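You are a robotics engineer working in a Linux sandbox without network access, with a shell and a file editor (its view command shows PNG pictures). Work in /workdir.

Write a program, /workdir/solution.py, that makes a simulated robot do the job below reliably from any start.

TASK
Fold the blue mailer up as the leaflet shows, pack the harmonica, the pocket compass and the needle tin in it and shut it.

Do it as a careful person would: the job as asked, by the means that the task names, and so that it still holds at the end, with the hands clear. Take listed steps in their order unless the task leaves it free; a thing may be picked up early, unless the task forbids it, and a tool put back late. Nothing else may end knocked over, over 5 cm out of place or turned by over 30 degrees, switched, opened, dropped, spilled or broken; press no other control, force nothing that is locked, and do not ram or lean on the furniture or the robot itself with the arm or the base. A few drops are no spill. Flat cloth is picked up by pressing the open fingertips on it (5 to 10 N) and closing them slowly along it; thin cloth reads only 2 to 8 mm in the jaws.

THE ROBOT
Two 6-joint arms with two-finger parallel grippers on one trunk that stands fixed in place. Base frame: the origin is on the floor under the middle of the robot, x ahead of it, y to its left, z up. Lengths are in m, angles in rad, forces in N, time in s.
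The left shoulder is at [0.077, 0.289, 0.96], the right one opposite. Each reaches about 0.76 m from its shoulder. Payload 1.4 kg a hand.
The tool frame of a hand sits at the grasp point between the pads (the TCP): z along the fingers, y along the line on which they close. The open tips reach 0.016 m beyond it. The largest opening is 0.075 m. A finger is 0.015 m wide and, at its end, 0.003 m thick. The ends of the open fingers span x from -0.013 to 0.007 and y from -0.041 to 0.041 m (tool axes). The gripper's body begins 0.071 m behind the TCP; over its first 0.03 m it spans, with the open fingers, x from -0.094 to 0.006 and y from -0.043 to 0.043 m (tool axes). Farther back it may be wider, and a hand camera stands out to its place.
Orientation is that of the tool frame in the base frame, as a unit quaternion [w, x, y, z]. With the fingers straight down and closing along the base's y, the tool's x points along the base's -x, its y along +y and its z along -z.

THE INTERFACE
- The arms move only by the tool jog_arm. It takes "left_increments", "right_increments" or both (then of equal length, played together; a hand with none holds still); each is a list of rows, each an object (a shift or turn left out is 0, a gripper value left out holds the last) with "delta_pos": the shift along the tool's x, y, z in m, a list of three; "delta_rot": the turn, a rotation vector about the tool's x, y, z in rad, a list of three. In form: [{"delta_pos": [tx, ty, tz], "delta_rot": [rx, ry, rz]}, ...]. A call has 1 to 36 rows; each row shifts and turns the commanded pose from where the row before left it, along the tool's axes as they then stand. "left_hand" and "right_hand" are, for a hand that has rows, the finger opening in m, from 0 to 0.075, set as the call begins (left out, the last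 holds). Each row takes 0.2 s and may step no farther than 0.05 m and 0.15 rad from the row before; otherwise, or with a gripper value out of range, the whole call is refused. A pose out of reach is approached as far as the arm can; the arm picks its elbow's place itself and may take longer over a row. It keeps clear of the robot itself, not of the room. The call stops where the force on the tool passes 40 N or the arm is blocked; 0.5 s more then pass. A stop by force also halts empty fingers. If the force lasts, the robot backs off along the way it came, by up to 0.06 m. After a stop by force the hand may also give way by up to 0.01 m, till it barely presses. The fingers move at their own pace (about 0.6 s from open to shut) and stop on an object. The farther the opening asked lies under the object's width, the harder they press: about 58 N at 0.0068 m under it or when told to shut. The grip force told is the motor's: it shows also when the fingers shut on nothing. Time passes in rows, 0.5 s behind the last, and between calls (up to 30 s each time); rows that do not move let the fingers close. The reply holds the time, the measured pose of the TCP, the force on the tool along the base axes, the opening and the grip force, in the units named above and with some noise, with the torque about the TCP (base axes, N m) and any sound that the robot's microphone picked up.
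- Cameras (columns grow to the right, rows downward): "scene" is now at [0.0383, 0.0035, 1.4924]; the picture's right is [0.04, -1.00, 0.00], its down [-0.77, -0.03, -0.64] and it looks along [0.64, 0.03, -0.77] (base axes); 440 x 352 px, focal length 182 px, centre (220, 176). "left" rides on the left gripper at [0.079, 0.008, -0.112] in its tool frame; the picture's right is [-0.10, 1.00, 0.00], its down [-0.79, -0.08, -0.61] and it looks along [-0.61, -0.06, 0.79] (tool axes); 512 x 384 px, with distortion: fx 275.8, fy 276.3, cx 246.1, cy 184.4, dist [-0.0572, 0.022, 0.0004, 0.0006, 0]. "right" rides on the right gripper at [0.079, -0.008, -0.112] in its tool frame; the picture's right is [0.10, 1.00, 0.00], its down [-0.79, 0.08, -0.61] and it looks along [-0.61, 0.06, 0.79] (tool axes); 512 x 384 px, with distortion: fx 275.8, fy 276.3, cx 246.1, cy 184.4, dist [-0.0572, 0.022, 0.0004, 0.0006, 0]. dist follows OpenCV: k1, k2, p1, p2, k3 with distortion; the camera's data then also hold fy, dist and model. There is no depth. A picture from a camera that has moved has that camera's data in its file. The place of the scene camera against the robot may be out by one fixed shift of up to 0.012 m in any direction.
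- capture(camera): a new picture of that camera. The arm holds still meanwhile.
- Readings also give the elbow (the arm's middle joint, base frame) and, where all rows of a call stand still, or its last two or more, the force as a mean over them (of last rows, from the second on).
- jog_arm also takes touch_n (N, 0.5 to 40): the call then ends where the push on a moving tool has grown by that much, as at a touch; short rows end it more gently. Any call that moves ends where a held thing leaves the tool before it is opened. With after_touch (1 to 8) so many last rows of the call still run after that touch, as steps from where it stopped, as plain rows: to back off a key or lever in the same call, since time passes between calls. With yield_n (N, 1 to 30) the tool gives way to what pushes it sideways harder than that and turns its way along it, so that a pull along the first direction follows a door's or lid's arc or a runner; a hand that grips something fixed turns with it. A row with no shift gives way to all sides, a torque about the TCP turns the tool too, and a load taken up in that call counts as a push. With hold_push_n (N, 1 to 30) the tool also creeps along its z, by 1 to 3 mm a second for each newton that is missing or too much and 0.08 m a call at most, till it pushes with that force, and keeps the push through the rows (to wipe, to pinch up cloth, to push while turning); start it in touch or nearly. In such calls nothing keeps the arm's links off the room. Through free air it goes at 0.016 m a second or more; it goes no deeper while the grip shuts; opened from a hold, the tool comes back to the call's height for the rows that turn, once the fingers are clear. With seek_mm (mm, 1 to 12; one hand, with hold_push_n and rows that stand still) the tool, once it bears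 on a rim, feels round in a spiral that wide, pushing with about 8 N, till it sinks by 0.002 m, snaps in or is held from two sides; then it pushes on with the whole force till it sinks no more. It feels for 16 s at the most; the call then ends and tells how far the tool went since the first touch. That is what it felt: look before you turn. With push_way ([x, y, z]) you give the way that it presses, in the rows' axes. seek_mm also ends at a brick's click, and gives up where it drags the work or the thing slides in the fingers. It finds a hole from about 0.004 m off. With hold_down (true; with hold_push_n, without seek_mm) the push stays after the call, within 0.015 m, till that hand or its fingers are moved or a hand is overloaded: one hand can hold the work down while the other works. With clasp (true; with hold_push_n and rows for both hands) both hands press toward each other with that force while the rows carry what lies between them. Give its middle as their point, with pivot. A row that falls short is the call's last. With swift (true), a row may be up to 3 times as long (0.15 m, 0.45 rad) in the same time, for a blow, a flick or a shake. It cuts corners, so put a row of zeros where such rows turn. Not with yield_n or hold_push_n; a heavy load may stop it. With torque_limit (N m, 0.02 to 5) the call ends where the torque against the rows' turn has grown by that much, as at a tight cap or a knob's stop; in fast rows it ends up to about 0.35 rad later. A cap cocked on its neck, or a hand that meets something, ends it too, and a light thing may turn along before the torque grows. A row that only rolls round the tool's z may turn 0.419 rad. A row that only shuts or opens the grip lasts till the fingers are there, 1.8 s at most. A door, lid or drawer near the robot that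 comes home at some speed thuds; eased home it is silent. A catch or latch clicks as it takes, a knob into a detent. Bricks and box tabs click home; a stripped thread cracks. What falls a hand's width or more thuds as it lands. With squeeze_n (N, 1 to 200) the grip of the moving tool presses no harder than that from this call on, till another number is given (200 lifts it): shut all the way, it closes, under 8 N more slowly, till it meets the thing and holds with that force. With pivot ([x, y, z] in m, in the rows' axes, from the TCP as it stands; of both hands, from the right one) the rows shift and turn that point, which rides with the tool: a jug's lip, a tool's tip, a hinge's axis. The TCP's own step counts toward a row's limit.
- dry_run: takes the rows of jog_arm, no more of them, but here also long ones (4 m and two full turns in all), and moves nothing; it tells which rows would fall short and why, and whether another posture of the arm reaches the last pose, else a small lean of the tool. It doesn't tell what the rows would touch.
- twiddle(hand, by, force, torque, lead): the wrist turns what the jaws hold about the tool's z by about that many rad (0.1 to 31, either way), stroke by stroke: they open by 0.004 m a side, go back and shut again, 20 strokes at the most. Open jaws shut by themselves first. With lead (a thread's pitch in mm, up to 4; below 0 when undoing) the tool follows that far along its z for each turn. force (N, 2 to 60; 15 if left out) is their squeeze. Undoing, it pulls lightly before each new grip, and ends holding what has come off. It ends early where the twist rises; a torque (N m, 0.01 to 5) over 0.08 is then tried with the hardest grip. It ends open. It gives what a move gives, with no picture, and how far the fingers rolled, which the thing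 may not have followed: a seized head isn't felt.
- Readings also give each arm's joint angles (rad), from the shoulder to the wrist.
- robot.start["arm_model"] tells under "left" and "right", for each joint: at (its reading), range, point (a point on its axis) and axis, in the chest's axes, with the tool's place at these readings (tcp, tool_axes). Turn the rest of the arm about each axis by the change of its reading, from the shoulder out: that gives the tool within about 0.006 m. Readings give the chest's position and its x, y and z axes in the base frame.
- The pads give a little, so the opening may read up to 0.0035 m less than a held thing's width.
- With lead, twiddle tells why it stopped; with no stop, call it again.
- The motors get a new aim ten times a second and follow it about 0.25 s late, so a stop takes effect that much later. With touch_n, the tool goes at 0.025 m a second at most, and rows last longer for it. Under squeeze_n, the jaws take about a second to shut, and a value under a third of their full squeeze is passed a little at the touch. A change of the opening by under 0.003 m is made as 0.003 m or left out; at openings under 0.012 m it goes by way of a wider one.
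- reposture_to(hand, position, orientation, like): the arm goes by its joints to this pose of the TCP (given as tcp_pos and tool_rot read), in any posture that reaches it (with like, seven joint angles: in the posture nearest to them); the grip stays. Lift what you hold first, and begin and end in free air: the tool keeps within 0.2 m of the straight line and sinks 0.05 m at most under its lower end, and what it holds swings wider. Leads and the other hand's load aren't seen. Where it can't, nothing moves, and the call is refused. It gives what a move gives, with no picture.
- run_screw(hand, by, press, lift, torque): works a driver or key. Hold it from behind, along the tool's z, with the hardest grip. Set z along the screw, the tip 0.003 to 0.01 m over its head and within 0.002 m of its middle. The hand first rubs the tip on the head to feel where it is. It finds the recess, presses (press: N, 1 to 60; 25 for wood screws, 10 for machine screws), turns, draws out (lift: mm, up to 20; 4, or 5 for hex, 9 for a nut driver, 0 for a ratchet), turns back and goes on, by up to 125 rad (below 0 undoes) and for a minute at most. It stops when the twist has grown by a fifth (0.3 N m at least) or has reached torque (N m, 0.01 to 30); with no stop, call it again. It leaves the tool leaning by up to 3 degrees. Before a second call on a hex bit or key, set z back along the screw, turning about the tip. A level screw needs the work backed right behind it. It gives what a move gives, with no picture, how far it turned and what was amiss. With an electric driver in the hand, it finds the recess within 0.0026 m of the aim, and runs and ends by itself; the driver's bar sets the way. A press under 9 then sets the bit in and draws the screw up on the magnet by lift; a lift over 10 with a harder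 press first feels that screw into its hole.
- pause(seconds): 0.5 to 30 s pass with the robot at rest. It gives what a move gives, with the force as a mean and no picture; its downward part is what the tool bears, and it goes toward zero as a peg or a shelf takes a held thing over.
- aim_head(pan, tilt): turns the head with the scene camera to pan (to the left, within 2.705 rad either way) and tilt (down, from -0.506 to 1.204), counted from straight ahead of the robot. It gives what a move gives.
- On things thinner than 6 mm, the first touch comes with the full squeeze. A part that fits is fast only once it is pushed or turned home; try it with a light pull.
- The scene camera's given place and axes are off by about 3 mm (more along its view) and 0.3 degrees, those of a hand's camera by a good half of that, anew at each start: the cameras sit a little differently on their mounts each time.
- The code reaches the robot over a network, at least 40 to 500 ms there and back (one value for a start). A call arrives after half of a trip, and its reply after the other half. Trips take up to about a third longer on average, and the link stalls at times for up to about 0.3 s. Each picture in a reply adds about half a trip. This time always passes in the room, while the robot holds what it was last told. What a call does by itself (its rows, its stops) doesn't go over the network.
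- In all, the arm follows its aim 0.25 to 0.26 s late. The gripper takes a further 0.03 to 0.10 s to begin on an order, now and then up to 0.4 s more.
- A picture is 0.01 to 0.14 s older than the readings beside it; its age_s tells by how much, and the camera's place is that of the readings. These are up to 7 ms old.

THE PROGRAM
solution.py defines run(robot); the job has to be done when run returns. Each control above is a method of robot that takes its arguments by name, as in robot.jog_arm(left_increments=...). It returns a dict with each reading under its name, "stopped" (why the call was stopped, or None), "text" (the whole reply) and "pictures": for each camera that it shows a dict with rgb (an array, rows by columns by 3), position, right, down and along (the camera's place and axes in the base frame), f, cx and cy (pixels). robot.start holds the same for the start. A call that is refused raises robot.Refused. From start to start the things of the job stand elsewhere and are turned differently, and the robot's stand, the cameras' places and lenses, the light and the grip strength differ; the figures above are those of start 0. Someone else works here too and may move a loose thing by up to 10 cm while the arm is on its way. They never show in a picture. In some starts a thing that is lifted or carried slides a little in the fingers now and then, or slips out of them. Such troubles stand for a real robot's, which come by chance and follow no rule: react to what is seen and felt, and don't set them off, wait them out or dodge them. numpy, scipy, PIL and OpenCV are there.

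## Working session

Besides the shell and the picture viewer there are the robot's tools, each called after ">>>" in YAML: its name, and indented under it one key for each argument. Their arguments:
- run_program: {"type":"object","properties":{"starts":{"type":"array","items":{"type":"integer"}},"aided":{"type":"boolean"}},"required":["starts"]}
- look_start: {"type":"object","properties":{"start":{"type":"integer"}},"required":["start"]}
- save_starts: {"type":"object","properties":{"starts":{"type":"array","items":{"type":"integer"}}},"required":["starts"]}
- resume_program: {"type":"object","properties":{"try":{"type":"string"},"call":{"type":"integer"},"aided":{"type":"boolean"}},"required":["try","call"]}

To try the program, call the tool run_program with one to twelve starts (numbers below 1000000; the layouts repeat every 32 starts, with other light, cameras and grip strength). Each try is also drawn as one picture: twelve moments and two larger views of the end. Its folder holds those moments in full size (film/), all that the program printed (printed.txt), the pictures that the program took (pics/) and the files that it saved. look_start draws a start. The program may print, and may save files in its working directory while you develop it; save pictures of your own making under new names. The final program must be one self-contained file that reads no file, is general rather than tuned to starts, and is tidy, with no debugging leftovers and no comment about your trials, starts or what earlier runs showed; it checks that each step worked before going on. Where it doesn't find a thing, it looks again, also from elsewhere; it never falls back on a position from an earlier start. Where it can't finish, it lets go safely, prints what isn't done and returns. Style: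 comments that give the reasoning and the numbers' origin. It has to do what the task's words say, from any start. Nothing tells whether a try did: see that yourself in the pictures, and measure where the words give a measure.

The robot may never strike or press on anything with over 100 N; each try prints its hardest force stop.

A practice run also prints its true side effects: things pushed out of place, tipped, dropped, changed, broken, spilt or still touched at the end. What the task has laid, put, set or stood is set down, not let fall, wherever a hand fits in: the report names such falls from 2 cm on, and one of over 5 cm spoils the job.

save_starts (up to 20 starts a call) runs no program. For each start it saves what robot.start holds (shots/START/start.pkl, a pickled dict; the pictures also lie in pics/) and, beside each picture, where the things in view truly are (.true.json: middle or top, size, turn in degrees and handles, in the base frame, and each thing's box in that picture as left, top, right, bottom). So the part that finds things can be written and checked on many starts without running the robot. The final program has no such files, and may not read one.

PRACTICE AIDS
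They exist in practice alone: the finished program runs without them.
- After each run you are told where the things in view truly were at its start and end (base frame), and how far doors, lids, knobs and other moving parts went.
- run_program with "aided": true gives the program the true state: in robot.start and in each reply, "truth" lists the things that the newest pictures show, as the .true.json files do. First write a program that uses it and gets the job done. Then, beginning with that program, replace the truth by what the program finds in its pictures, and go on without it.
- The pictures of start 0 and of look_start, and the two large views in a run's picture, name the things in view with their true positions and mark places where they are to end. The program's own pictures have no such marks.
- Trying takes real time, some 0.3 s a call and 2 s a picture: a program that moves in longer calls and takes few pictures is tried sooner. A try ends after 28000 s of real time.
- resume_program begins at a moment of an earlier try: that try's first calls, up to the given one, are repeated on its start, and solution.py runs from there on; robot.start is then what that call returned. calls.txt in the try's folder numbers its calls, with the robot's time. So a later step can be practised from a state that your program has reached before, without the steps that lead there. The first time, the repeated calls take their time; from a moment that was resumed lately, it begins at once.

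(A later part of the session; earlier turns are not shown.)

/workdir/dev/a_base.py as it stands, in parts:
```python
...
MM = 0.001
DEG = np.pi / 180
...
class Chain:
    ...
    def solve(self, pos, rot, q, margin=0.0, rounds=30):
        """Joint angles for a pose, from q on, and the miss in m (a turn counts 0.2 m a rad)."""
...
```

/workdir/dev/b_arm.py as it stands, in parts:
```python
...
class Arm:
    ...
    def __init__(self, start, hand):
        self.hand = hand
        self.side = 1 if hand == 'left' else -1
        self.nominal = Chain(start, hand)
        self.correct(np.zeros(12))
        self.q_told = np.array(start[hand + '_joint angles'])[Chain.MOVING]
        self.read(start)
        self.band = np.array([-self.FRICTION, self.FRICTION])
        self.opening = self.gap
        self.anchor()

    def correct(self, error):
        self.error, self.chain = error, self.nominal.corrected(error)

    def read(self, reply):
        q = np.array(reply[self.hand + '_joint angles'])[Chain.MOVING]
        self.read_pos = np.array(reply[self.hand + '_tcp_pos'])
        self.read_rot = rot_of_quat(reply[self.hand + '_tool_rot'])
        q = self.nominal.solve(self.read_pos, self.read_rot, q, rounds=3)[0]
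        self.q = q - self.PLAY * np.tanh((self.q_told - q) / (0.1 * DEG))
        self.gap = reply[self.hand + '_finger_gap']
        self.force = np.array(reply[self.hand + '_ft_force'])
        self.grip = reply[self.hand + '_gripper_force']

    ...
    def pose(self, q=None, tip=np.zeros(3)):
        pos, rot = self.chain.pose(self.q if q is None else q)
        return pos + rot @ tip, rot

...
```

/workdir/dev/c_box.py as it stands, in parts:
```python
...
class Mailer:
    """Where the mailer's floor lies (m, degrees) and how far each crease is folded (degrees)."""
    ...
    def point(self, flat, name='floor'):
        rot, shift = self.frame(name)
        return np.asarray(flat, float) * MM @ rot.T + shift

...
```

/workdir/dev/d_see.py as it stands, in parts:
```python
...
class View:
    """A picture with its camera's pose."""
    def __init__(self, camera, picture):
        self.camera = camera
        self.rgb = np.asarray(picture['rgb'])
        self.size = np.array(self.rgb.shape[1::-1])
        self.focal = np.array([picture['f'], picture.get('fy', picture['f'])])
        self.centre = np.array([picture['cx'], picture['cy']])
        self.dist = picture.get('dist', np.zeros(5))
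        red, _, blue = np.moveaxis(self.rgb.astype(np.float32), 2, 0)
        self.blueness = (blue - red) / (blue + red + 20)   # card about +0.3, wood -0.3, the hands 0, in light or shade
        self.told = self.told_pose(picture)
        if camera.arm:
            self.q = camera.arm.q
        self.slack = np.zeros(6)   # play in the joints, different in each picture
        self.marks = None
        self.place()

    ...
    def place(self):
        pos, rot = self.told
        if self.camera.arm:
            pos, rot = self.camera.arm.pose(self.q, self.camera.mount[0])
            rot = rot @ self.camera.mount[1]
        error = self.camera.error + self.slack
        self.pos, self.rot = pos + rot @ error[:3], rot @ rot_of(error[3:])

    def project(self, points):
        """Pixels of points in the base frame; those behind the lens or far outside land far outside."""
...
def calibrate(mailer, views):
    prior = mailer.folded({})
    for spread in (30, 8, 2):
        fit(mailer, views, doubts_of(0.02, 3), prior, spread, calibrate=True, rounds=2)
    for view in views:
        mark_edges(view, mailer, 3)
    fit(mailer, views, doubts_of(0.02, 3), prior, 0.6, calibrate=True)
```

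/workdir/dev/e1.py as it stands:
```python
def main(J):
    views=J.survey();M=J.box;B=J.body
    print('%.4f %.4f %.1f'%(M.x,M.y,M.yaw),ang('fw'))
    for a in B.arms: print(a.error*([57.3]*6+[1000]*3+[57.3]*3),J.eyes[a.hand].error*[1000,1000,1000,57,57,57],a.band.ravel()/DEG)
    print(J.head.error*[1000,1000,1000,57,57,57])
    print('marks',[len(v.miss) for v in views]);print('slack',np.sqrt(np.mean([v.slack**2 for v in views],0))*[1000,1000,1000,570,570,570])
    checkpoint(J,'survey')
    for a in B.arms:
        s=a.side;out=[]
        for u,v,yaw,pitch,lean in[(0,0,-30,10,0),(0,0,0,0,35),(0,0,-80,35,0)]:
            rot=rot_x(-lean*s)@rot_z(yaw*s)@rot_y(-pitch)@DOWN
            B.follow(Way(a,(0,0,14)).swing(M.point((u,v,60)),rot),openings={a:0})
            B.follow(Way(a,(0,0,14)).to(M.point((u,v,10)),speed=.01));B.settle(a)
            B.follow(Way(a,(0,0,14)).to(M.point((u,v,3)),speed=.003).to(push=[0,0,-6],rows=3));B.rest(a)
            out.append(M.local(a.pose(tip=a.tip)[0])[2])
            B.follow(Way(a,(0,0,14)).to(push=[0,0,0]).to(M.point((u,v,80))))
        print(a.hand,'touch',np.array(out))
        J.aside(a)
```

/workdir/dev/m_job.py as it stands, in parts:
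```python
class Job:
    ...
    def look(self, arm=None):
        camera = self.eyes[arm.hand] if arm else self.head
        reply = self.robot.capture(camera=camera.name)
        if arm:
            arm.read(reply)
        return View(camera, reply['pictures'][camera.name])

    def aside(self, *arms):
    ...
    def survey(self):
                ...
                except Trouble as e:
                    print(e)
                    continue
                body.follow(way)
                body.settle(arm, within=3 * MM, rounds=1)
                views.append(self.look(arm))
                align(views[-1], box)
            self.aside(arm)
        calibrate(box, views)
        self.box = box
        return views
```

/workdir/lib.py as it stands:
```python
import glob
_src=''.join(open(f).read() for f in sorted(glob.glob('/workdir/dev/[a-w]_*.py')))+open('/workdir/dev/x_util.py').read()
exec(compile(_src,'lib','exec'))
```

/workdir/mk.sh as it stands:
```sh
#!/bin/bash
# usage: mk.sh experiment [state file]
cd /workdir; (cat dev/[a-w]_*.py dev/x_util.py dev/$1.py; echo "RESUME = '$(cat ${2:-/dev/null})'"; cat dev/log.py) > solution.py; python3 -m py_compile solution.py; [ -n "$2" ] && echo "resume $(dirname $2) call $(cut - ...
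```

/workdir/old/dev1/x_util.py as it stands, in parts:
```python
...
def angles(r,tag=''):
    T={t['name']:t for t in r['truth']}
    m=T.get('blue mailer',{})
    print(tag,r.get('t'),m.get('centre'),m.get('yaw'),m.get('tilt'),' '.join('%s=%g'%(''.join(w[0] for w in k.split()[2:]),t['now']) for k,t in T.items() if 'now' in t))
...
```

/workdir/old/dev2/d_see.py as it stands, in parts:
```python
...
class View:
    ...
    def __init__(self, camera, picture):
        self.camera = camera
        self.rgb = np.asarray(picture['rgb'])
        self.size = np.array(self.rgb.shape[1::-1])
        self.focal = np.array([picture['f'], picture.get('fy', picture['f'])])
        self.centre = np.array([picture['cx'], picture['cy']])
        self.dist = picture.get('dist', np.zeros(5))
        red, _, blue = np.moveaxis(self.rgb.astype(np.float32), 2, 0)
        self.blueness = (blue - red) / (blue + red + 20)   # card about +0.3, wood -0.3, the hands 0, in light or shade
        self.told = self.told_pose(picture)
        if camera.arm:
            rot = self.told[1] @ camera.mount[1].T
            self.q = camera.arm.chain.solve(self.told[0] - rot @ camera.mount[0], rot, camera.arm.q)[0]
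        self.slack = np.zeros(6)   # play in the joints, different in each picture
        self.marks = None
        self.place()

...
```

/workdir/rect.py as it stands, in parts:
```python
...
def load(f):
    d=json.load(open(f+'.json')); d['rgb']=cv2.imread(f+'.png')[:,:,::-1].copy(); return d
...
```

>>> run_program:
  starts: [13,24,3]
  aided: true

```text
start 13: the program crashed; ended at 11 s after 11 calls; force stops 0; side effects: none; picture: runs/017_start13/film.png
truly, at the start (base frame, m): blue mailer middle [0.469, 0.072, 0.741], turned -18.0 degrees; harmonica middle [0.422, -0.323, 0.748], turned 170.0 degrees; blue mailer inside top [0.47, 0.076, 0.743], turned -18.0 degrees; pocket compass middle [0.459, -0.174, 0.748], turned 68.0 degrees; needle tin middle [0.533, 0.516, 0.748], turned 133.0 degrees; blue mailer left front ear middle [0.341, 0.027, 0.741], turned to -0.0 degrees (shut 90.0, open 0.0); blue mailer front wall middle [0.443, -0.007, 0.741], turned to 0.0 degrees (shut 90.0, open 0.0); blue mailer left inner wall middle [0.289, 0.129, 0.741], turned to -0.0 degrees (shut 90.0, open 0.0); blue mailer left wall top middle [0.321, 0.119, 0.741], turned to -0.0 degrees (shut 90.0, open 0.0); blue mailer left outer wall middle [0.354, 0.108, 0.741], turned to -0.0 degrees (shut 90.0, open 0.0); blue mailer left back ear middle [0.391, 0.182, 0.741], turned to 0.0 degrees (shut 90.0, open 0.0); blue mailer left lid wing middle [0.424, 0.259, 0.741], turned to 0.0 degrees (shut 90.0, open 0.0); blue mailer right front ear middle [0.546, -0.039, 0.741], turned to -0.0 degrees (shut 90.0, open 0.0); blue mailer back wall middle [0.494, 0.151, 0.741], turned to -0.0 degrees (shut 90.0, open 0.0); blue mailer lid middle [0.519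, 0.228, 0.741], turned to -0.0 degrees (shut 90.0, open 0.0); blue mailer right outer wall middle [0.583, 0.035, 0.741], turned to -0.0 degrees (shut 90.0, open 0.0)
truly, at the end (base frame, m): blue mailer middle [0.469, 0.072, 0.741], turned -18.0 degrees; harmonica middle [0.422, -0.323, 0.748], turned 170.0 degrees; blue mailer inside top [0.47, 0.076, 0.743], turned -18.0 degrees; pocket compass middle [0.459, -0.174, 0.748], turned 68.0 degrees; needle tin middle [0.533, 0.516, 0.748], turned 133.0 degrees; blue mailer left back ear middle [0.391, 0.182, 0.741], turned to 0.0 degrees (shut 90.0, open 0.0); blue mailer left inner wall middle [0.289, 0.129, 0.741], turned to -0.0 degrees (shut 90.0, open 0.0); blue mailer left wall top middle [0.321, 0.119, 0.741], turned to -0.0 degrees (shut 90.0, open 0.0); blue mailer left outer wall middle [0.354, 0.108, 0.741], turned to -0.0 degrees (shut 90.0, open 0.0); blue mailer left lid wing middle [0.424, 0.259, 0.741], turned to 0.0 degrees (shut 90.0, open 0.0); copper shield can middle [0.405, -0.47, 0.773], turned -90.0 degrees; blue mailer back wall middle [0.494, 0.151, 0.741], turned to -0.0 degrees (shut 90.0, open 0.0); blue mailer left front ear middle [0.341, 0.027, 0.741], turned to -0.0 degrees (shut 90.0, open 0.0); blue mailer lid middle [0.519, 0.228, 0.741], turned to -0.0 degrees (shut 90.0, open 0.0); copper shield can middle [0.405, -0.56, 0.773], turned -90.0 degrees; blue mailer tuck flap middle [0.543, 0.302, 0.741], turned to -0.0 degrees (shut 90.0, open 0.0)
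truly, parts that move: blue mailer left front ear turns from 90 (shut) to 0 (open) degrees: -0 at the start, -0 to -0 on the way, -0 at the end; blue mailer front wall turns from 90 (shut) to 0 (open) degrees: 0 at the start, 0 to 0 on the way, 0 at the end; blue mailer left inner wall turns from 90 (shut) to 0 (open) degrees: -0 at the start, -0 to -0 on the way, -0 at the end; blue mailer left wall top turns from 90 (shut) to 0 (open) degrees: -0 at the start, -0 to -0 on the way, -0 at the end; blue mailer left outer wall turns from 90 (shut) to 0 (open) degrees: -0 at the start, -0 to -0 on the way, -0 at the end; blue mailer left back ear turns from 90 (shut) to 0 (open) degrees: 0 at the start, 0 to 0 on the way, 0 at the end; blue mailer left lid wing turns from 90 (shut) to 0 (open) degrees: 0 at the start, 0 to 0 on the way, 0 at the end; blue mailer right front ear turns from 90 (shut) to 0 (open) degrees: -0 at the start, -0 to -0 on the way, -0 at the end
Traceback (most recent call last):
  File "solution.py", line 831, in run
    try: main(job)
         ~~~~^^^^^
  File "solution.py", line 771, in main
    views=J.survey();M=J.box;B=J.body
  File "solution.py", line 735, in survey
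    views.append(self.look(arm))
                 ~~~~~~~~~^^^^^
  File "solution.py", line 704, in look
    arm.read(reply)
    ~~~~~~~~^^^^^^^
  File "solution.py", line 167, in read
    q = np.array(reply[self.hand + '_joint angles'])[Chain.MOVING]
                 ~~~~~^^^^^^^^^^^^^^^^^^^^^^^^^^^^^
KeyError: 'left_joint angles'

start 24: the program crashed; ended at 13 s after 11 calls; force stops 0; side effects: none; picture: runs/017_start24/film.png
truly, at the start (base frame, m): blue mailer middle [0.516, 0.025, 0.741], turned 5.0 degrees; harmonica middle [0.409, -0.269, 0.748], turned -166.0 degrees; blue mailer inside top [0.515, 0.029, 0.743], turned 5.0 degrees; pocket compass middle [0.431, -0.373, 0.748], turned -74.0 degrees; needle tin middle [0.592, 0.411, 0.748], turned -175.0 degrees; blue mailer left front ear middle [0.416, -0.067, 0.741], turned to -0.0 degrees (shut 90.0, open 0.0); blue mailer left inner wall middle [0.328, 0.007, 0.741], turned to -0.0 degrees (shut 90.0, open 0.0); blue mailer left wall top middle [0.362, 0.01, 0.741], turned to -0.0 degrees (shut 90.0, open 0.0); blue mailer left outer wall middle [0.396, 0.013, 0.741], turned to -0.0 degrees (shut 90.0, open 0.0); blue mailer front wall middle [0.524, -0.058, 0.741], turned to 0.0 degrees (shut 90.0, open 0.0); blue mailer left back ear middle [0.401, 0.096, 0.741], turned to 0.0 degrees (shut 90.0, open 0.0); blue mailer left lid wing middle [0.401, 0.179, 0.741], turned to 0.0 degrees (shut 90.0, open 0.0); blue mailer back wall middle [0.508, 0.107, 0.741], turned to -0.0 degrees (shut 90.0, open 0.0); blue mailer lid middle [0.5, 0.188, 0.741], turned to -0.0 degrees (shut 90.0, open 0.0); blue mailer right front ear middle [0.63, -0.047, 0.741], turned to -0.0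 degrees (shut 90.0, open 0.0); blue mailer tuck flap middle [0.493, 0.266, 0.741], turned to -0.0 degrees (shut 90.0, open 0.0)
truly, at the end (base frame, m): blue mailer middle [0.516, 0.025, 0.741], turned 5.0 degrees; harmonica middle [0.409, -0.269, 0.748], turned -166.0 degrees; blue mailer inside top [0.515, 0.029, 0.743], turned 5.0 degrees; pocket compass middle [0.431, -0.373, 0.748], turned -74.0 degrees; needle tin middle [0.592, 0.411, 0.748], turned -175.0 degrees; blue mailer left lid wing middle [0.401, 0.179, 0.741], turned to 0.0 degrees (shut 90.0, open 0.0); blue mailer left back ear middle [0.401, 0.096, 0.741], turned to 0.0 degrees (shut 90.0, open 0.0); blue mailer lid middle [0.5, 0.188, 0.741], turned to -0.0 degrees (shut 90.0, open 0.0); blue mailer left wall top middle [0.362, 0.01, 0.741], turned to -0.0 degrees (shut 90.0, open 0.0); blue mailer left inner wall middle [0.328, 0.007, 0.741], turned to -0.0 degrees (shut 90.0, open 0.0); blue mailer left outer wall middle [0.396, 0.013, 0.741], turned to -0.0 degrees (shut 90.0, open 0.0); blue mailer tuck flap middle [0.493, 0.266, 0.741], turned to -0.0 degrees (shut 90.0, open 0.0); blue mailer back wall middle [0.508, 0.107, 0.741], turned to -0.0 degrees (shut 90.0, open 0.0); copper shield can middle [0.405, -0.57, 0.773], turned -90.0 degrees; blue mailer left front ear middle [0.416, -0.067, 0.741], turned to -0.0 degrees (shut 90.0, open 0.0); blue mailer right lid wing middle [0.6, 0.198, 0.741], turned to 0.0 degrees (shut 90.0, open 0.0)
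truly, parts that move: blue mailer left front ear turns from 90 (shut) to 0 (open) degrees: -0 at the start, -0 to -0 on the way, -0 at the end; blue mailer left inner wall turns from 90 (shut) to 0 (open) degrees: -0 at the start, -0 to -0 on the way, -0 at the end; blue mailer left wall top turns from 90 (shut) to 0 (open) degrees: -0 at the start, -0 to -0 on the way, -0 at the end; blue mailer left outer wall turns from 90 (shut) to 0 (open) degrees: -0 at the start, -0 to -0 on the way, -0 at the end; blue mailer front wall turns from 90 (shut) to 0 (open) degrees: 0 at the start, 0 to 0 on the way, 0 at the end; blue mailer left back ear turns from 90 (shut) to 0 (open) degrees: 0 at the start, 0 to 0 on the way, 0 at the end; blue mailer left lid wing turns from 90 (shut) to 0 (open) degrees: 0 at the start, 0 to 0 on the way, 0 at the end; blue mailer back wall turns from 90 (shut) to 0 (open) degrees: -0 at the start, -0 to -0 on the way, -0 at the end
Traceback (most recent call last):
  File "solution.py", line 831, in run
    try: main(job)
         ~~~~^^^^^
  File "solution.py", line 771, in main
    views=J.survey();M=J.box;B=J.body
  File "solution.py", line 735, in survey
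    views.append(self.look(arm))
                 ~~~~~~~~~^^^^^
  File "solution.py", line 704, in look
    arm.read(reply)
    ~~~~~~~~^^^^^^^
  File "solution.py", line 167, in read
    q = np.array(reply[self.hand + '_joint angles'])[Chain.MOVING]
                 ~~~~~^^^^^^^^^^^^^^^^^^^^^^^^^^^^^
KeyError: 'left_joint angles'

start 3: the program crashed; ended at 12 s after 12 calls; force stops 0; side effects: none; picture: runs/017_start3/film.png
truly, at the start (base frame, m): blue mailer middle [0.475, 0.105, 0.741], turned -94.0 degrees; harmonica middle [0.5, -0.221, 0.748], turned -31.0 degrees; blue mailer inside top [0.479, 0.105, 0.743], turned -94.0 degrees; pocket compass middle [0.356, -0.31, 0.748], turned 62.0 degrees; needle tin middle [0.379, 0.451, 0.748], turned 154.0 degrees; blue mailer left front ear middle [0.4, 0.218, 0.741], turned to -0.0 degrees (shut 90.0, open 0.0); blue mailer front wall middle [0.392, 0.111, 0.741], turned to 0.0 degrees (shut 90.0, open 0.0); blue mailer left outer wall middle [0.482, 0.225, 0.741], turned to -0.0 degrees (shut 90.0, open 0.0); blue mailer left wall top middle [0.484, 0.26, 0.741], turned to -0.0 degrees (shut 90.0, open 0.0); blue mailer left inner wall middle [0.487, 0.294, 0.741], turned to -0.0 degrees (shut 90.0, open 0.0); blue mailer right front ear middle [0.386, 0.003, 0.741], turned to -0.0 degrees (shut 90.0, open 0.0); blue mailer left back ear middle [0.563, 0.207, 0.741], turned to 0.0 degrees (shut 90.0, open 0.0); blue mailer back wall middle [0.558, 0.1, 0.741], turned to -0.0 degrees (shut 90.0, open 0.0); blue mailer right outer wall middle [0.467, -0.015, 0.741], turned to -0.0 degrees (shut 90.0, open 0.0); blue mailer right inner wall middle [0.462, -0.083, 0.741], turned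 to -0.0 degrees (shut 90.0, open 0.0); blue mailer right wall top middle [0.465, -0.049, 0.741], turned to -0.0 degrees (shut 90.0, open 0.0)
truly, at the end (base frame, m): blue mailer middle [0.475, 0.105, 0.741], turned -94.0 degrees; harmonica middle [0.5, -0.221, 0.748], turned -31.0 degrees; blue mailer inside top [0.479, 0.105, 0.743], turned -94.0 degrees; pocket compass middle [0.356, -0.31, 0.748], turned 62.0 degrees; needle tin middle [0.379, 0.451, 0.748], turned 154.0 degrees; blue mailer left front ear middle [0.4, 0.218, 0.741], turned to -0.0 degrees (shut 90.0, open 0.0); blue mailer front wall middle [0.392, 0.111, 0.741], turned to 0.0 degrees (shut 90.0, open 0.0); blue mailer left outer wall middle [0.482, 0.225, 0.741], turned to -0.0 degrees (shut 90.0, open 0.0); blue mailer left wall top middle [0.484, 0.26, 0.741], turned to -0.0 degrees (shut 90.0, open 0.0); blue mailer left inner wall middle [0.487, 0.294, 0.741], turned to -0.0 degrees (shut 90.0, open 0.0); copper shield can middle [0.405, -0.52, 0.773], turned -90.0 degrees; blue mailer right front ear middle [0.386, 0.003, 0.741], turned to -0.0 degrees (shut 90.0, open 0.0); blue mailer left back ear middle [0.563, 0.207, 0.741], turned to 0.0 degrees (shut 90.0, open 0.0); blue mailer back wall middle [0.558, 0.1, 0.741], turned to -0.0 degrees (shut 90.0, open 0.0); blue mailer right outer wall middle [0.467, -0.015, 0.741], turned to -0.0 degrees (shut 90.0, open 0.0); copper shield can middle [0.405, -0.61, 0.773], turned -90.0 degrees
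truly, parts that move: blue mailer left front ear turns from 90 (shut) to 0 (open) degrees: -0 at the start, -0 to -0 on the way, -0 at the end; blue mailer front wall turns from 90 (shut) to 0 (open) degrees: 0 at the start, 0 to 0 on the way, 0 at the end; blue mailer left outer wall turns from 90 (shut) to 0 (open) degrees: -0 at the start, -0 to -0 on the way, -0 at the end; blue mailer left wall top turns from 90 (shut) to 0 (open) degrees: -0 at the start, -0 to -0 on the way, -0 at the end; blue mailer left inner wall turns from 90 (shut) to 0 (open) degrees: -0 at the start, -0 to -0 on the way, -0 at the end; blue mailer right front ear turns from 90 (shut) to 0 (open) degrees: -0 at the start, -0 to -0 on the way, -0 at the end; blue mailer left back ear turns from 90 (shut) to 0 (open) degrees: 0 at the start, 0 to 0 on the way, 0 at the end; blue mailer back wall turns from 90 (shut) to 0 (open) degrees: -0 at the start, -0 to -0 on the way, -0 at the end
Traceback (most recent call last):
  File "solution.py", line 831, in run
    try: main(job)
         ~~~~^^^^^
  File "solution.py", line 771, in main
    views=J.survey();M=J.box;B=J.body
  File "solution.py", line 735, in survey
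    views.append(self.look(arm))
                 ~~~~~~~~~^^^^^
  File "solution.py", line 704, in look
    arm.read(reply)
    ~~~~~~~~^^^^^^^
  File "solution.py", line 167, in read
    q = np.array(reply[self.hand + '_joint angles'])[Chain.MOVING]
                 ~~~~~^^^^^^^^^^^^^^^^^^^^^^^^^^^^^
KeyError: 'left_joint angles'
```

```bash
cd /workdir && python3 - <<'E'
p='dev/b_arm.py';s=open(p).read()
s=s.replace('''        q = self.nominal.solve(self.read_pos, self.read_rot, q, rounds=3)[0]
        self.q = q - self.PLAY * np.tanh((self.q_told - q) / (0.1 * DEG))
''','''        self.q = self.angles(self.read_pos, self.read_rot, q)
''')
s=s.replace('''    def read(self, reply):
''','''    def angles(self, pos, rot, near):
        """The links' angles from a pose as read: each trails its motor by the gear's play."""
        q = self.nominal.solve(pos, rot, near, rounds=4)[0]
        return q - self.PLAY * np.tanh((self.q_told - q) / (0.1 * DEG))

    def read(self, reply):
''')
open(p,'w').write(s)
p='dev/d_see.py';s=open(p).read()
s=s.replace('''            self.q = camera.arm.q
''','''            rot = self.told[1] @ camera.mount[1].T
            self.q = camera.arm.angles(self.told[0] - rot @ camera.mount[0], rot, camera.arm.q)
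''')
open(p,'w').write(s)
p='dev/m_job.py';s=open(p).read()
s=s.replace('''        reply = self.robot.capture(camera=camera.name)
        if arm:
            arm.read(reply)
        return View(camera, reply['pictures'][camera.name])
''','''        return View(camera, self.robot.capture(camera=camera.name)['pictures'][camera.name])
''')
open(p,'w').write(s)
E
./mk.sh e1
```

```text
(no output)
```

>>> run_program:
  starts: [13]
  aided: true

```text
start 13: the program ran to its end; ended at 120 s after 100 calls; force stops 0; side effects: none; picture: runs/018_start13/film.png
truly, at the start (base frame, m): blue mailer middle [0.469, 0.072, 0.741], turned -18.0 degrees; harmonica middle [0.422, -0.323, 0.748], turned 170.0 degrees; blue mailer inside top [0.47, 0.076, 0.743], turned -18.0 degrees; pocket compass middle [0.459, -0.174, 0.748], turned 68.0 degrees; needle tin middle [0.533, 0.516, 0.748], turned 133.0 degrees; blue mailer left front ear middle [0.341, 0.027, 0.741], turned to -0.0 degrees (shut 90.0, open 0.0); blue mailer front wall middle [0.443, -0.007, 0.741], turned to 0.0 degrees (shut 90.0, open 0.0); blue mailer left inner wall middle [0.289, 0.129, 0.741], turned to -0.0 degrees (shut 90.0, open 0.0); blue mailer left wall top middle [0.321, 0.119, 0.741], turned to -0.0 degrees (shut 90.0, open 0.0); blue mailer left outer wall middle [0.354, 0.108, 0.741], turned to -0.0 degrees (shut 90.0, open 0.0); blue mailer left back ear middle [0.391, 0.182, 0.741], turned to 0.0 degrees (shut 90.0, open 0.0); blue mailer left lid wing middle [0.424, 0.259, 0.741], turned to 0.0 degrees (shut 90.0, open 0.0); blue mailer right front ear middle [0.546, -0.039, 0.741], turned to -0.0 degrees (shut 90.0, open 0.0); blue mailer back wall middle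 [0.494, 0.151, 0.741], turned to -0.0 degrees (shut 90.0, open 0.0); blue mailer lid middle [0.519, 0.228, 0.741], turned to -0.0 degrees (shut 90.0, open 0.0); blue mailer right outer wall middle [0.583, 0.035, 0.741], turned to -0.0 degrees (shut 90.0, open 0.0)
truly, at the end (base frame, m): blue mailer middle [0.469, 0.072, 0.742], turned -18.0 degrees; harmonica middle [0.422, -0.323, 0.748], turned 170.0 degrees; blue mailer inside top [0.47, 0.075, 0.743], turned -18.0 degrees; pocket compass middle [0.459, -0.174, 0.748], turned 68.0 degrees; copper shield can middle [0.405, -0.47, 0.773], turned -90.0 degrees; blue mailer left lid wing middle [0.423, 0.259, 0.742], turned to 0.0 degrees (shut 90.0, open 0.0); copper shield can middle [0.405, -0.56, 0.773], turned -90.0 degrees; blue mailer left back ear middle [0.391, 0.182, 0.742], turned to 0.0 degrees (shut 90.0, open 0.0); silvered amplifier tube middle [0.527, -0.482, 0.79], turned -90.0 degrees; blue mailer left inner wall middle [0.289, 0.129, 0.742], turned to -0.0 degrees (shut 90.0, open 0.0); blue mailer left wall top middle [0.321, 0.119, 0.742], turned to -0.0 degrees (shut 90.0, open 0.0); blue mailer tuck flap middle [0.543, 0.302, 0.742], turned to 0.0 degrees (shut 90.0, open 0.0); blue mailer lid middle [0.519, 0.228, 0.742], turned to -0.0 degrees (shut 90.0, open 0.0); blue mailer left outer wall middle [0.354, 0.108, 0.742], turned to 0.0 degrees (shut 90.0, open 0.0); amber detector tube middle [0.527, -0.548, 0.79], turned -90.0 degrees; silvered amplifier tube middle [0.593, -0.449, 0.79], turned -90.0 degrees
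truly, parts that move: blue mailer left front ear turns from 90 (shut) to 0 (open) degrees: -0 at the start, -0 to -0 on the way, 0 at the end; blue mailer front wall turns from 90 (shut) to 0 (open) degrees: 0 at the start, 0 to 0 on the way, 0 at the end; blue mailer left inner wall turns from 90 (shut) to 0 (open) degrees: -0 at the start, -0 to -0 on the way, -0 at the end; blue mailer left wall top turns from 90 (shut) to 0 (open) degrees: -0 at the start, -0 to -0 on the way, -0 at the end; blue mailer left outer wall turns from 90 (shut) to 0 (open) degrees: -0 at the start, -0 to -0 on the way, 0 at the end; blue mailer left back ear turns from 90 (shut) to 0 (open) degrees: 0 at the start, 0 to 0 on the way, 0 at the end; blue mailer left lid wing turns from 90 (shut) to 0 (open) degrees: 0 at the start, 0 to 0 on the way, 0 at the end; blue mailer right front ear turns from 90 (shut) to 0 (open) degrees: -0 at the start, -0 to -0 on the way, 0 at the end
the right hand cannot reach [ 0.5 -0.1  0.9] (73 mm)
0.4711 0.0731 72.5 fw=0.0 | [0.469, 0.072, 0.741] -18.0 0
[-0.2  0.5  0.3  2.4 -0.2  3.  12.1  3.8 -3.7  0.  -0.6  0. ] [ 0.7 -0.3 -2.4 -0.3  0.2  0.1] [-0.4 -1.3 -0.8 -0.8  0.2 -0.4  0.4  1.1  0.9  0.7  0.8  0.5]
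[ 0.2  1.3 -0.9 -1.8  0.  -2.5 -7.  -0.6 -1.1 -0.4 -1.   0. ] [-0.1 -1.  -0.9 -0.2  0.2  0.1] [-0.6 -1.6 -1.1 -0.9 -0.9 -0.9  0.4  1.3  1.   0.6  0.8  0.4]
[ 2.7  1.4 -6.8 -0.1  0.1 -0.3]
marks [356, 261, 268, 230, 240, 181, 216, 301, 134, 293, 213, 203, 277, 273, 272, 274, 215, 285]
slack [0.2 0.3 0.3 0.5 0.8 0.7]
== checkpoint survey call 69 t 76.9
left touch [1.6 1.1 3.8]
Traceback (most recent call last):
  File "solution.py", line 833, in run
    try: main(job)
         ~~~~^^^^^
  File "solution.py", line 783, in main
    B.follow(Way(a,(0,0,14)).swing(M.point((u,v,60)),rot),openings={a:0})
             ~~~~~~~~~~~~~~~~~~~~~^^^^^^^^^^^^^^^^^^^^^^^
  File "solution.py", line 275, in swing
    q = self.arm.posture(pos, rot, self.tip)
  File "solution.py", line 216, in posture
    raise Trouble('the %s hand cannot reach %s (%.0f mm)' % (self.hand, np.round(pos, 3), miss / MM))
<run_path>.Trouble: the right hand cannot reach [0.5 0.1 0.8] (29 mm)
```

```bash
cd /workdir && cat > t1.py <<'E'
from lib import *
import glob,json
from PIL import Image
ims=[]
for run in('018_start13','016_start0'):
  for h in('left','right'):
    fs=sorted(glob.glob('runs/%s/pics/*_%s.png'%(run,h)))[1:10]
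    A=np.array([np.array(Image.open(f).convert('RGB')) for f in fs]).astype(np.float32)
    b=np.abs((A[...,2]-A[...,0])/(A[...,2]+A[...,0]+20));m=np.median(b,0);g=np.median(A.mean(3),0)
    j=json.load(open(fs[0][:-3]+'json'))
    for src in(np.clip(m*700,0,255),g):
        ims.append(cv2.resize(src[125:205,150:350].astype(np.uint8),None,fx=3,fy=3,interpolation=cv2.INTER_NEAREST))
cv2.imwrite('v/a.png',np.vstack([np.hstack(ims[i:i+2]) for i in range(0,8,2)]))
E
python3 t1.py
```

```text
(no output)
```

View /workdir/v/a.png

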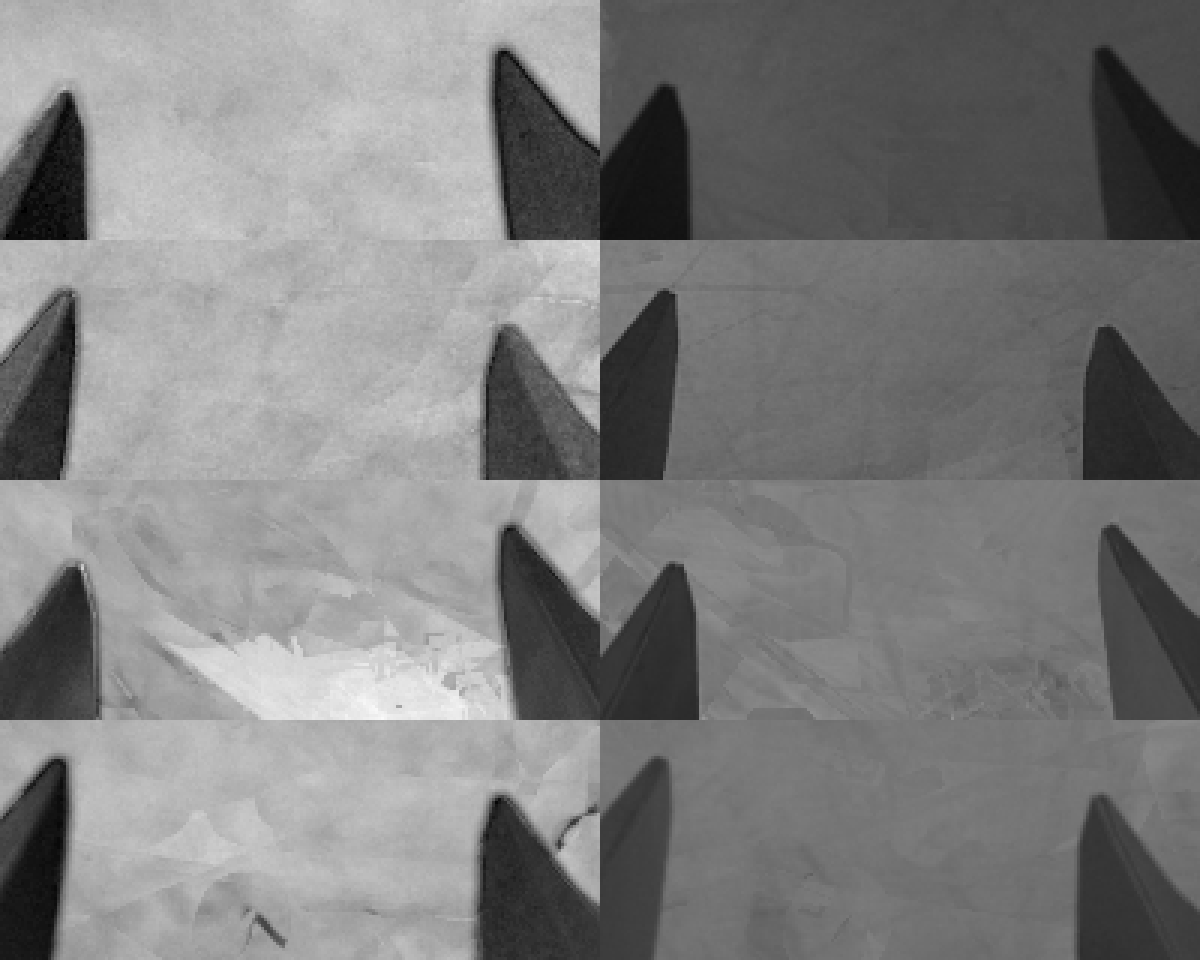

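```bash
cd /workdir && cat >> dev/d_see.py <<'E'


def tie_fingertips(views):
    """Shift the arm's tool to where its own camera sees the two open fingertips.

    The fingers are the only thing that is grey in all the views, so the views' median shows them alone."""
    view, camera, arm = views[0], views[0].camera, views[0].camera.arm
    grey = cv2.resize(np.median([np.abs(v.blueness) for v in views], axis=0), None, fx=4, fy=4, interpolation=cv2.INTER_CUBIC)
    view.slack = np.zeros(6)
    view.place()
    pos, rot = arm.pose(view.q)
    corners = pos + np.array([(6, -39, 14), (6, 39, 14)]) * MM @ rot.T
    found = []
    for column, row in np.round(4 * view.project(corners)).astype(int):
        patch = grey[row - 48:row + 64, column - 48:column + 48]
        _, parts = cv2.connectedComponents((patch < np.percentile(patch, (3, 70)).mean()).astype(np.uint8))
        rows, columns = np.nonzero(parts == np.bincount(parts[-1], parts[-1] > 0).argmax())
        apex = np.array([columns[rows < rows.min() + 8].mean() + column - 48, rows.min() + row - 48])
        found.append((apex - 1.5) / 4)
    slope = np.stack([(view.project(corners + MM * way) - view.project(corners)).ravel() for way in rot.T], 1)
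    shift = np.linalg.lstsq(slope, (np.array(found) - view.project(corners)).ravel(), rcond=None)[0]
    print('tips', shift, slope @ shift - (np.array(found) - view.project(corners)).ravel())
    if np.linalg.norm(shift) < 8:
        arm.tool_shift = shift * MM
E
python3 - <<'E'
p='/workdir/dev/b_arm.py';s=open(p).read()
s=s.replace("        self.correct(np.zeros(12))\n","        self.correct(np.zeros(12))\n")
open(p,'w').write(s)
p='/workdir/dev/d_see.py';s=open(p).read()
s=s.replace('''        arm.tool_shift = shift * MM
''','''        arm.chain.tcp = arm.chain.tcp + arm.chain.rot @ shift * MM
        camera.error[:3] -= camera.mount[1].T @ shift * MM
''')
open(p,'w').write(s)
p='/workdir/dev/m_job.py';s=open(p).read()
s=s.replace('''        calibrate(box, views)
''','''        calibrate(box, views)
        for arm in self.arms:
            tie_fingertips([view for view in views if view.camera.arm is arm])
''')
open(p,'w').write(s)
p='/workdir/dev/e1.py';s=open(p).read()
s=s.replace("M.point((u,v,","N.point((u,v,").replace("s=a.side;out=[]","s=a.side;out=[];N=Mailer(0.42,M.y,0)").replace("(0,0,-30,10,0),(0,0,0,0,35),(0,0,-80,35,0)","(0,0,-50,0,0),(0,0,-30,10,0),(0,0,0,10,35),(0,0,-70,35,0)")
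open(p,'w').write(s)
E
./mk.sh e1
```

```text
(no output)
```

>>> run_program:
  starts: [13,3]
  aided: true

```text
start 13: the program ran to its end; ended at 129 s after 108 calls; force stops 0; side effects: none; picture: runs/019_start13/film.png
truly, at the start (base frame, m): blue mailer middle [0.469, 0.072, 0.741], turned -18.0 degrees; harmonica middle [0.422, -0.323, 0.748], turned 170.0 degrees; blue mailer inside top [0.47, 0.076, 0.743], turned -18.0 degrees; pocket compass middle [0.459, -0.174, 0.748], turned 68.0 degrees; needle tin middle [0.533, 0.516, 0.748], turned 133.0 degrees; blue mailer left front ear middle [0.341, 0.027, 0.741], turned to -0.0 degrees (shut 90.0, open 0.0); blue mailer front wall middle [0.443, -0.007, 0.741], turned to 0.0 degrees (shut 90.0, open 0.0); blue mailer left inner wall middle [0.289, 0.129, 0.741], turned to -0.0 degrees (shut 90.0, open 0.0); blue mailer left wall top middle [0.321, 0.119, 0.741], turned to -0.0 degrees (shut 90.0, open 0.0); blue mailer left outer wall middle [0.354, 0.108, 0.741], turned to -0.0 degrees (shut 90.0, open 0.0); blue mailer left back ear middle [0.391, 0.182, 0.741], turned to 0.0 degrees (shut 90.0, open 0.0); blue mailer left lid wing middle [0.424, 0.259, 0.741], turned to 0.0 degrees (shut 90.0, open 0.0); blue mailer right front ear middle [0.546, -0.039, 0.741], turned to -0.0 degrees (shut 90.0, open 0.0); blue mailer back wall middle [0.494, 0.151, 0.741], turned to -0.0 degrees (shut 90.0, open 0.0); blue mailer lid middle [0.519, 0.228, 0.741], turned to -0.0 degrees (shut 90.0, open 0.0); blue mailer right outer wall middle [0.583, 0.035, 0.741], turned to -0.0 degrees (shut 90.0, open 0.0)
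truly, at the end (base frame, m): blue mailer middle [0.469, 0.072, 0.741], turned -18.0 degrees; harmonica middle [0.422, -0.323, 0.748], turned 170.0 degrees; blue mailer inside top [0.47, 0.075, 0.743], turned -18.0 degrees; pocket compass middle [0.459, -0.174, 0.748], turned 68.0 degrees; copper shield can middle [0.405, -0.47, 0.773], turned -90.0 degrees; blue mailer left lid wing middle [0.423, 0.259, 0.742], turned to 0.0 degrees (shut 90.0, open 0.0); copper shield can middle [0.405, -0.56, 0.773], turned -90.0 degrees; blue mailer left back ear middle [0.391, 0.182, 0.742], turned to 0.0 degrees (shut 90.0, open 0.0); silvered amplifier tube middle [0.527, -0.482, 0.79], turned -90.0 degrees; blue mailer left inner wall middle [0.289, 0.129, 0.742], turned to -0.0 degrees (shut 90.0, open 0.0); blue mailer left wall top middle [0.321, 0.119, 0.742], turned to -0.0 degrees (shut 90.0, open 0.0); blue mailer tuck flap middle [0.542, 0.302, 0.741], turned to -0.0 degrees (shut 90.0, open 0.0); blue mailer lid middle [0.519, 0.228, 0.742], turned to -0.0 degrees (shut 90.0, open 0.0); blue mailer left outer wall middle [0.354, 0.108, 0.742], turned to 0.0 degrees (shut 90.0, open 0.0); amber detector tube middle [0.527, -0.548, 0.79], turned -90.0 degrees; silvered amplifier tube middle [0.593, -0.449, 0.79], turned -90.0 degrees
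truly, parts that move: blue mailer left front ear turns from 90 (shut) to 0 (open) degrees: -0 at the start, -0 to -0 on the way, 0 at the end; blue mailer front wall turns from 90 (shut) to 0 (open) degrees: 0 at the start, 0 to 0 on the way, 0 at the end; blue mailer left inner wall turns from 90 (shut) to 0 (open) degrees: -0 at the start, -0 to -0 on the way, -0 at the end; blue mailer left wall top turns from 90 (shut) to 0 (open) degrees: -0 at the start, -0 to -0 on the way, -0 at the end; blue mailer left outer wall turns from 90 (shut) to 0 (open) degrees: -0 at the start, -0 to -0 on the way, 0 at the end; blue mailer left back ear turns from 90 (shut) to 0 (open) degrees: 0 at the start, 0 to 0 on the way, 0 at the end; blue mailer left lid wing turns from 90 (shut) to 0 (open) degrees: 0 at the start, 0 to 0 on the way, 0 at the end; blue mailer right front ear turns from 90 (shut) to 0 (open) degrees: -0 at the start, -0 to -0 on the way, 0 at the end
the right hand cannot reach [ 0.5 -0.1  0.9] (73 mm)
tips [-0.4 -0.3 -2.5] [-0.1 -1.   0.1  1. ]
tips [ 1.8 -0.3 -0.2] [ 0.  -0.1 -0.   0.1]
0.4710 0.0730 72.5 fw=0.0 | [0.469, 0.072, 0.741] -18.0 0
[-0.2  0.7  0.3  2.3 -0.2  3.  11.8  3.4 -3.3 -0.  -0.7  0. ] [ 1.1 -2.1 -0.9 -0.3  0.2  0.1] [-0.5 -1.3 -0.8 -1.1  0.2 -0.4  0.5  1.1  0.7  0.9  0.8  0.5]
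[ 0.2  1.1 -0.7 -1.9  0.1 -2.4 -6.5 -0.6 -0.9 -0.4 -0.9  0. ] [ 0.2  0.5  0.4 -0.2  0.2  0.1] [-0.7 -1.3 -1.1 -1.  -0.5 -0.5  0.3  1.2  1.1  1.2  0.3  0.8]
[ 2.3  1.4 -7.  -0.1  0.1 -0.3]
marks [352, 261, 271, 232, 242, 186, 219, 308, 135, 294, 212, 198, 276, 274, 272, 271, 237, 283]
slack [0.2 0.2 0.3 0.4 0.7 0.7]
== checkpoint survey call 68 t 75.6
left touch [2.8 3.8 4.1 5.7]
Traceback (most recent call last):
  File "solution.py", line 860, in run
    try: main(job)
         ~~~~^^^^^
  File "solution.py", line 810, in main
    B.follow(Way(a,(0,0,14)).swing(N.point((u,v,60)),rot),openings={a:0})
             ~~~~~~~~~~~~~~~~~~~~~^^^^^^^^^^^^^^^^^^^^^^^
  File "solution.py", line 275, in swing
    q = self.arm.posture(pos, rot, self.tip)
  File "solution.py", line 216, in posture
    raise Trouble('the %s hand cannot reach %s (%.0f mm)' % (self.hand, np.round(pos, 3), miss / MM))
<run_path>.Trouble: the right hand cannot reach [0.4 0.1 0.8] (35 mm)

start 3: the program ran to its end; ended at 124 s after 107 calls; force stops 0; side effects: none; picture: runs/019_start3/film.png
truly, at the start (base frame, m): blue mailer middle [0.475, 0.105, 0.741], turned -94.0 degrees; harmonica middle [0.5, -0.221, 0.748], turned -31.0 degrees; blue mailer inside top [0.479, 0.105, 0.743], turned -94.0 degrees; pocket compass middle [0.356, -0.31, 0.748], turned 62.0 degrees; needle tin middle [0.379, 0.451, 0.748], turned 154.0 degrees; blue mailer left front ear middle [0.4, 0.218, 0.741], turned to -0.0 degrees (shut 90.0, open 0.0); blue mailer front wall middle [0.392, 0.111, 0.741], turned to 0.0 degrees (shut 90.0, open 0.0); blue mailer left outer wall middle [0.482, 0.225, 0.741], turned to -0.0 degrees (shut 90.0, open 0.0); blue mailer left wall top middle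 [0.484, 0.26, 0.741], turned to -0.0 degrees (shut 90.0, open 0.0); blue mailer left inner wall middle [0.487, 0.294, 0.741], turned to -0.0 degrees (shut 90.0, open 0.0); blue mailer right front ear middle [0.386, 0.003, 0.741], turned to -0.0 degrees (shut 90.0, open 0.0); blue mailer left back ear middle [0.563, 0.207, 0.741], turned to 0.0 degrees (shut 90.0, open 0.0); blue mailer back wall middle [0.558, 0.1, 0.741], turned to -0.0 degrees (shut 90.0, open 0.0); blue mailer right outer wall middle [0.467, -0.015, 0.741], turned to -0.0 degrees (shut 90.0, open 0.0); blue mailer right inner wall middle [0.462, -0.083, 0.741], turned to -0.0 degrees (shut 90.0, open 0.0); blue mailer right wall top middle [0.465, -0.049, 0.741], turned to -0.0 degrees (shut 90.0, open 0.0)
truly, at the end (base frame, m): blue mailer middle [0.474, 0.105, 0.742], turned -94.0 degrees; harmonica middle [0.5, -0.221, 0.748], turned -31.0 degrees; blue mailer inside top [0.478, 0.105, 0.743], turned -94.0 degrees; pocket compass middle [0.356, -0.31, 0.748], turned 62.0 degrees; needle tin middle [0.379, 0.451, 0.748], turned 154.0 degrees; copper shield can middle [0.405, -0.52, 0.773], turned -90.0 degrees; blue mailer left front ear middle [0.4, 0.218, 0.742], turned to 0.0 degrees (shut 90.0, open 0.0); blue mailer left inner wall middle [0.487, 0.294, 0.742], turned to -0.0 degrees (shut 90.0, open 0.0); blue mailer left wall top middle [0.484, 0.26, 0.742], turned to -0.0 degrees (shut 90.0, open 0.0); blue mailer left outer wall middle [0.482, 0.225, 0.742], turned to 0.0 degrees (shut 90.0, open 0.0); copper shield can middle [0.405, -0.61, 0.773], turned -90.0 degrees; silvered amplifier tube middle [0.527, -0.532, 0.79], turned -90.0 degrees; blue mailer front wall middle [0.392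, 0.111, 0.742], turned to 0.0 degrees (shut 90.0, open 0.0); silvered amplifier tube middle [0.593, -0.499, 0.79], turned -90.0 degrees; amber detector tube middle [0.527, -0.598, 0.79], turned -90.0 degrees; blue mailer left back ear middle [0.563, 0.207, 0.742], turned to -0.0 degrees (shut 90.0, open 0.0)
truly, parts that move: blue mailer left front ear turns from 90 (shut) to 0 (open) degrees: -0 at the start, -0 to -0 on the way, 0 at the end; blue mailer front wall turns from 90 (shut) to 0 (open) degrees: 0 at the start, 0 to 0 on the way, 0 at the end; blue mailer left outer wall turns from 90 (shut) to 0 (open) degrees: -0 at the start, -0 to -0 on the way, 0 at the end; blue mailer left wall top turns from 90 (shut) to 0 (open) degrees: -0 at the start, -0 to -0 on the way, -0 at the end; blue mailer left inner wall turns from 90 (shut) to 0 (open) degrees: -0 at the start, -0 to -0 on the way, -0 at the end; blue mailer right front ear turns from 90 (shut) to 0 (open) degrees: -0 at the start, -0 to -0 on the way, 0 at the end; blue mailer left back ear turns from 90 (shut) to 0 (open) degrees: 0 at the start, 0 to 0 on the way, -0 at the end; blue mailer back wall turns from 90 (shut) to 0 (open) degrees: -0 at the start, -0 to -0 on the way, -0 at the end
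the left hand cannot reach [0.5 0.2 0.9] (17 mm)
the right hand cannot reach [ 0.5 -0.1  0.9] (67 mm)
tips [ 1.   1.1 -2.4] [-0.1 -1.1  0.1  1.1]
tips [ 1.1 -1.2 -1.7] [-0.1  0.9  0.1 -1. ]
0.4737 0.1114 -3.1 fw=0.0 | [0.475, 0.105, 0.741] -94.0 0
[ 0.1  0.1  0.1  2.4  1.8 -0.9  7.6  0.6 -5.1  0.1 -0.2 -0. ] [-0.4 -1.5  3.  -0.2  0.1  0. ] [-0.6 -1.  -0.6 -0.9 -1.1 -0.6  0.4  0.8  0.7  0.5  0.6  0.5]
[ 0.3  0.9  0.1 -0.3 -0.6 -1.   1.1  1.6 -1.5 -0.3 -0.9  0. ] [ 3.8  1.4  1.7 -0.4  0.1 -0. ] [-0.6 -1.6 -0.4 -0.9 -1.  -0.6  0.2  1.2  0.7  0.2  0.6  0.5]
[ 1.8  4.9 -9.2  0.4  0.1 -0.1]
marks [346, 177, 190, 250, 252, 181, 265, 200, 250, 201, 190, 298, 287, 256, 222, 222, 309]
slack [0.1 0.2 0.2 0.4 0.6 0.8]
== checkpoint survey call 67 t 71.5
left touch [2.6 3.1 2.4 4.7]
Traceback (most recent call last):
  File "solution.py", line 860, in run
    try: main(job)
         ~~~~^^^^^
  File "solution.py", line 810, in main
    B.follow(Way(a,(0,0,14)).swing(N.point((u,v,60)),rot),openings={a:0})
             ~~~~~~~~~~~~~~~~~~~~~^^^^^^^^^^^^^^^^^^^^^^^
  File "solution.py", line 275, in swing
    q = self.arm.posture(pos, rot, self.tip)
  File "solution.py", line 216, in posture
    raise Trouble('the %s hand cannot reach %s (%.0f mm)' % (self.hand, np.round(pos, 3), miss / MM))
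<run_path>.Trouble: the right hand cannot reach [0.4 0.1 0.8] (51 mm)
```

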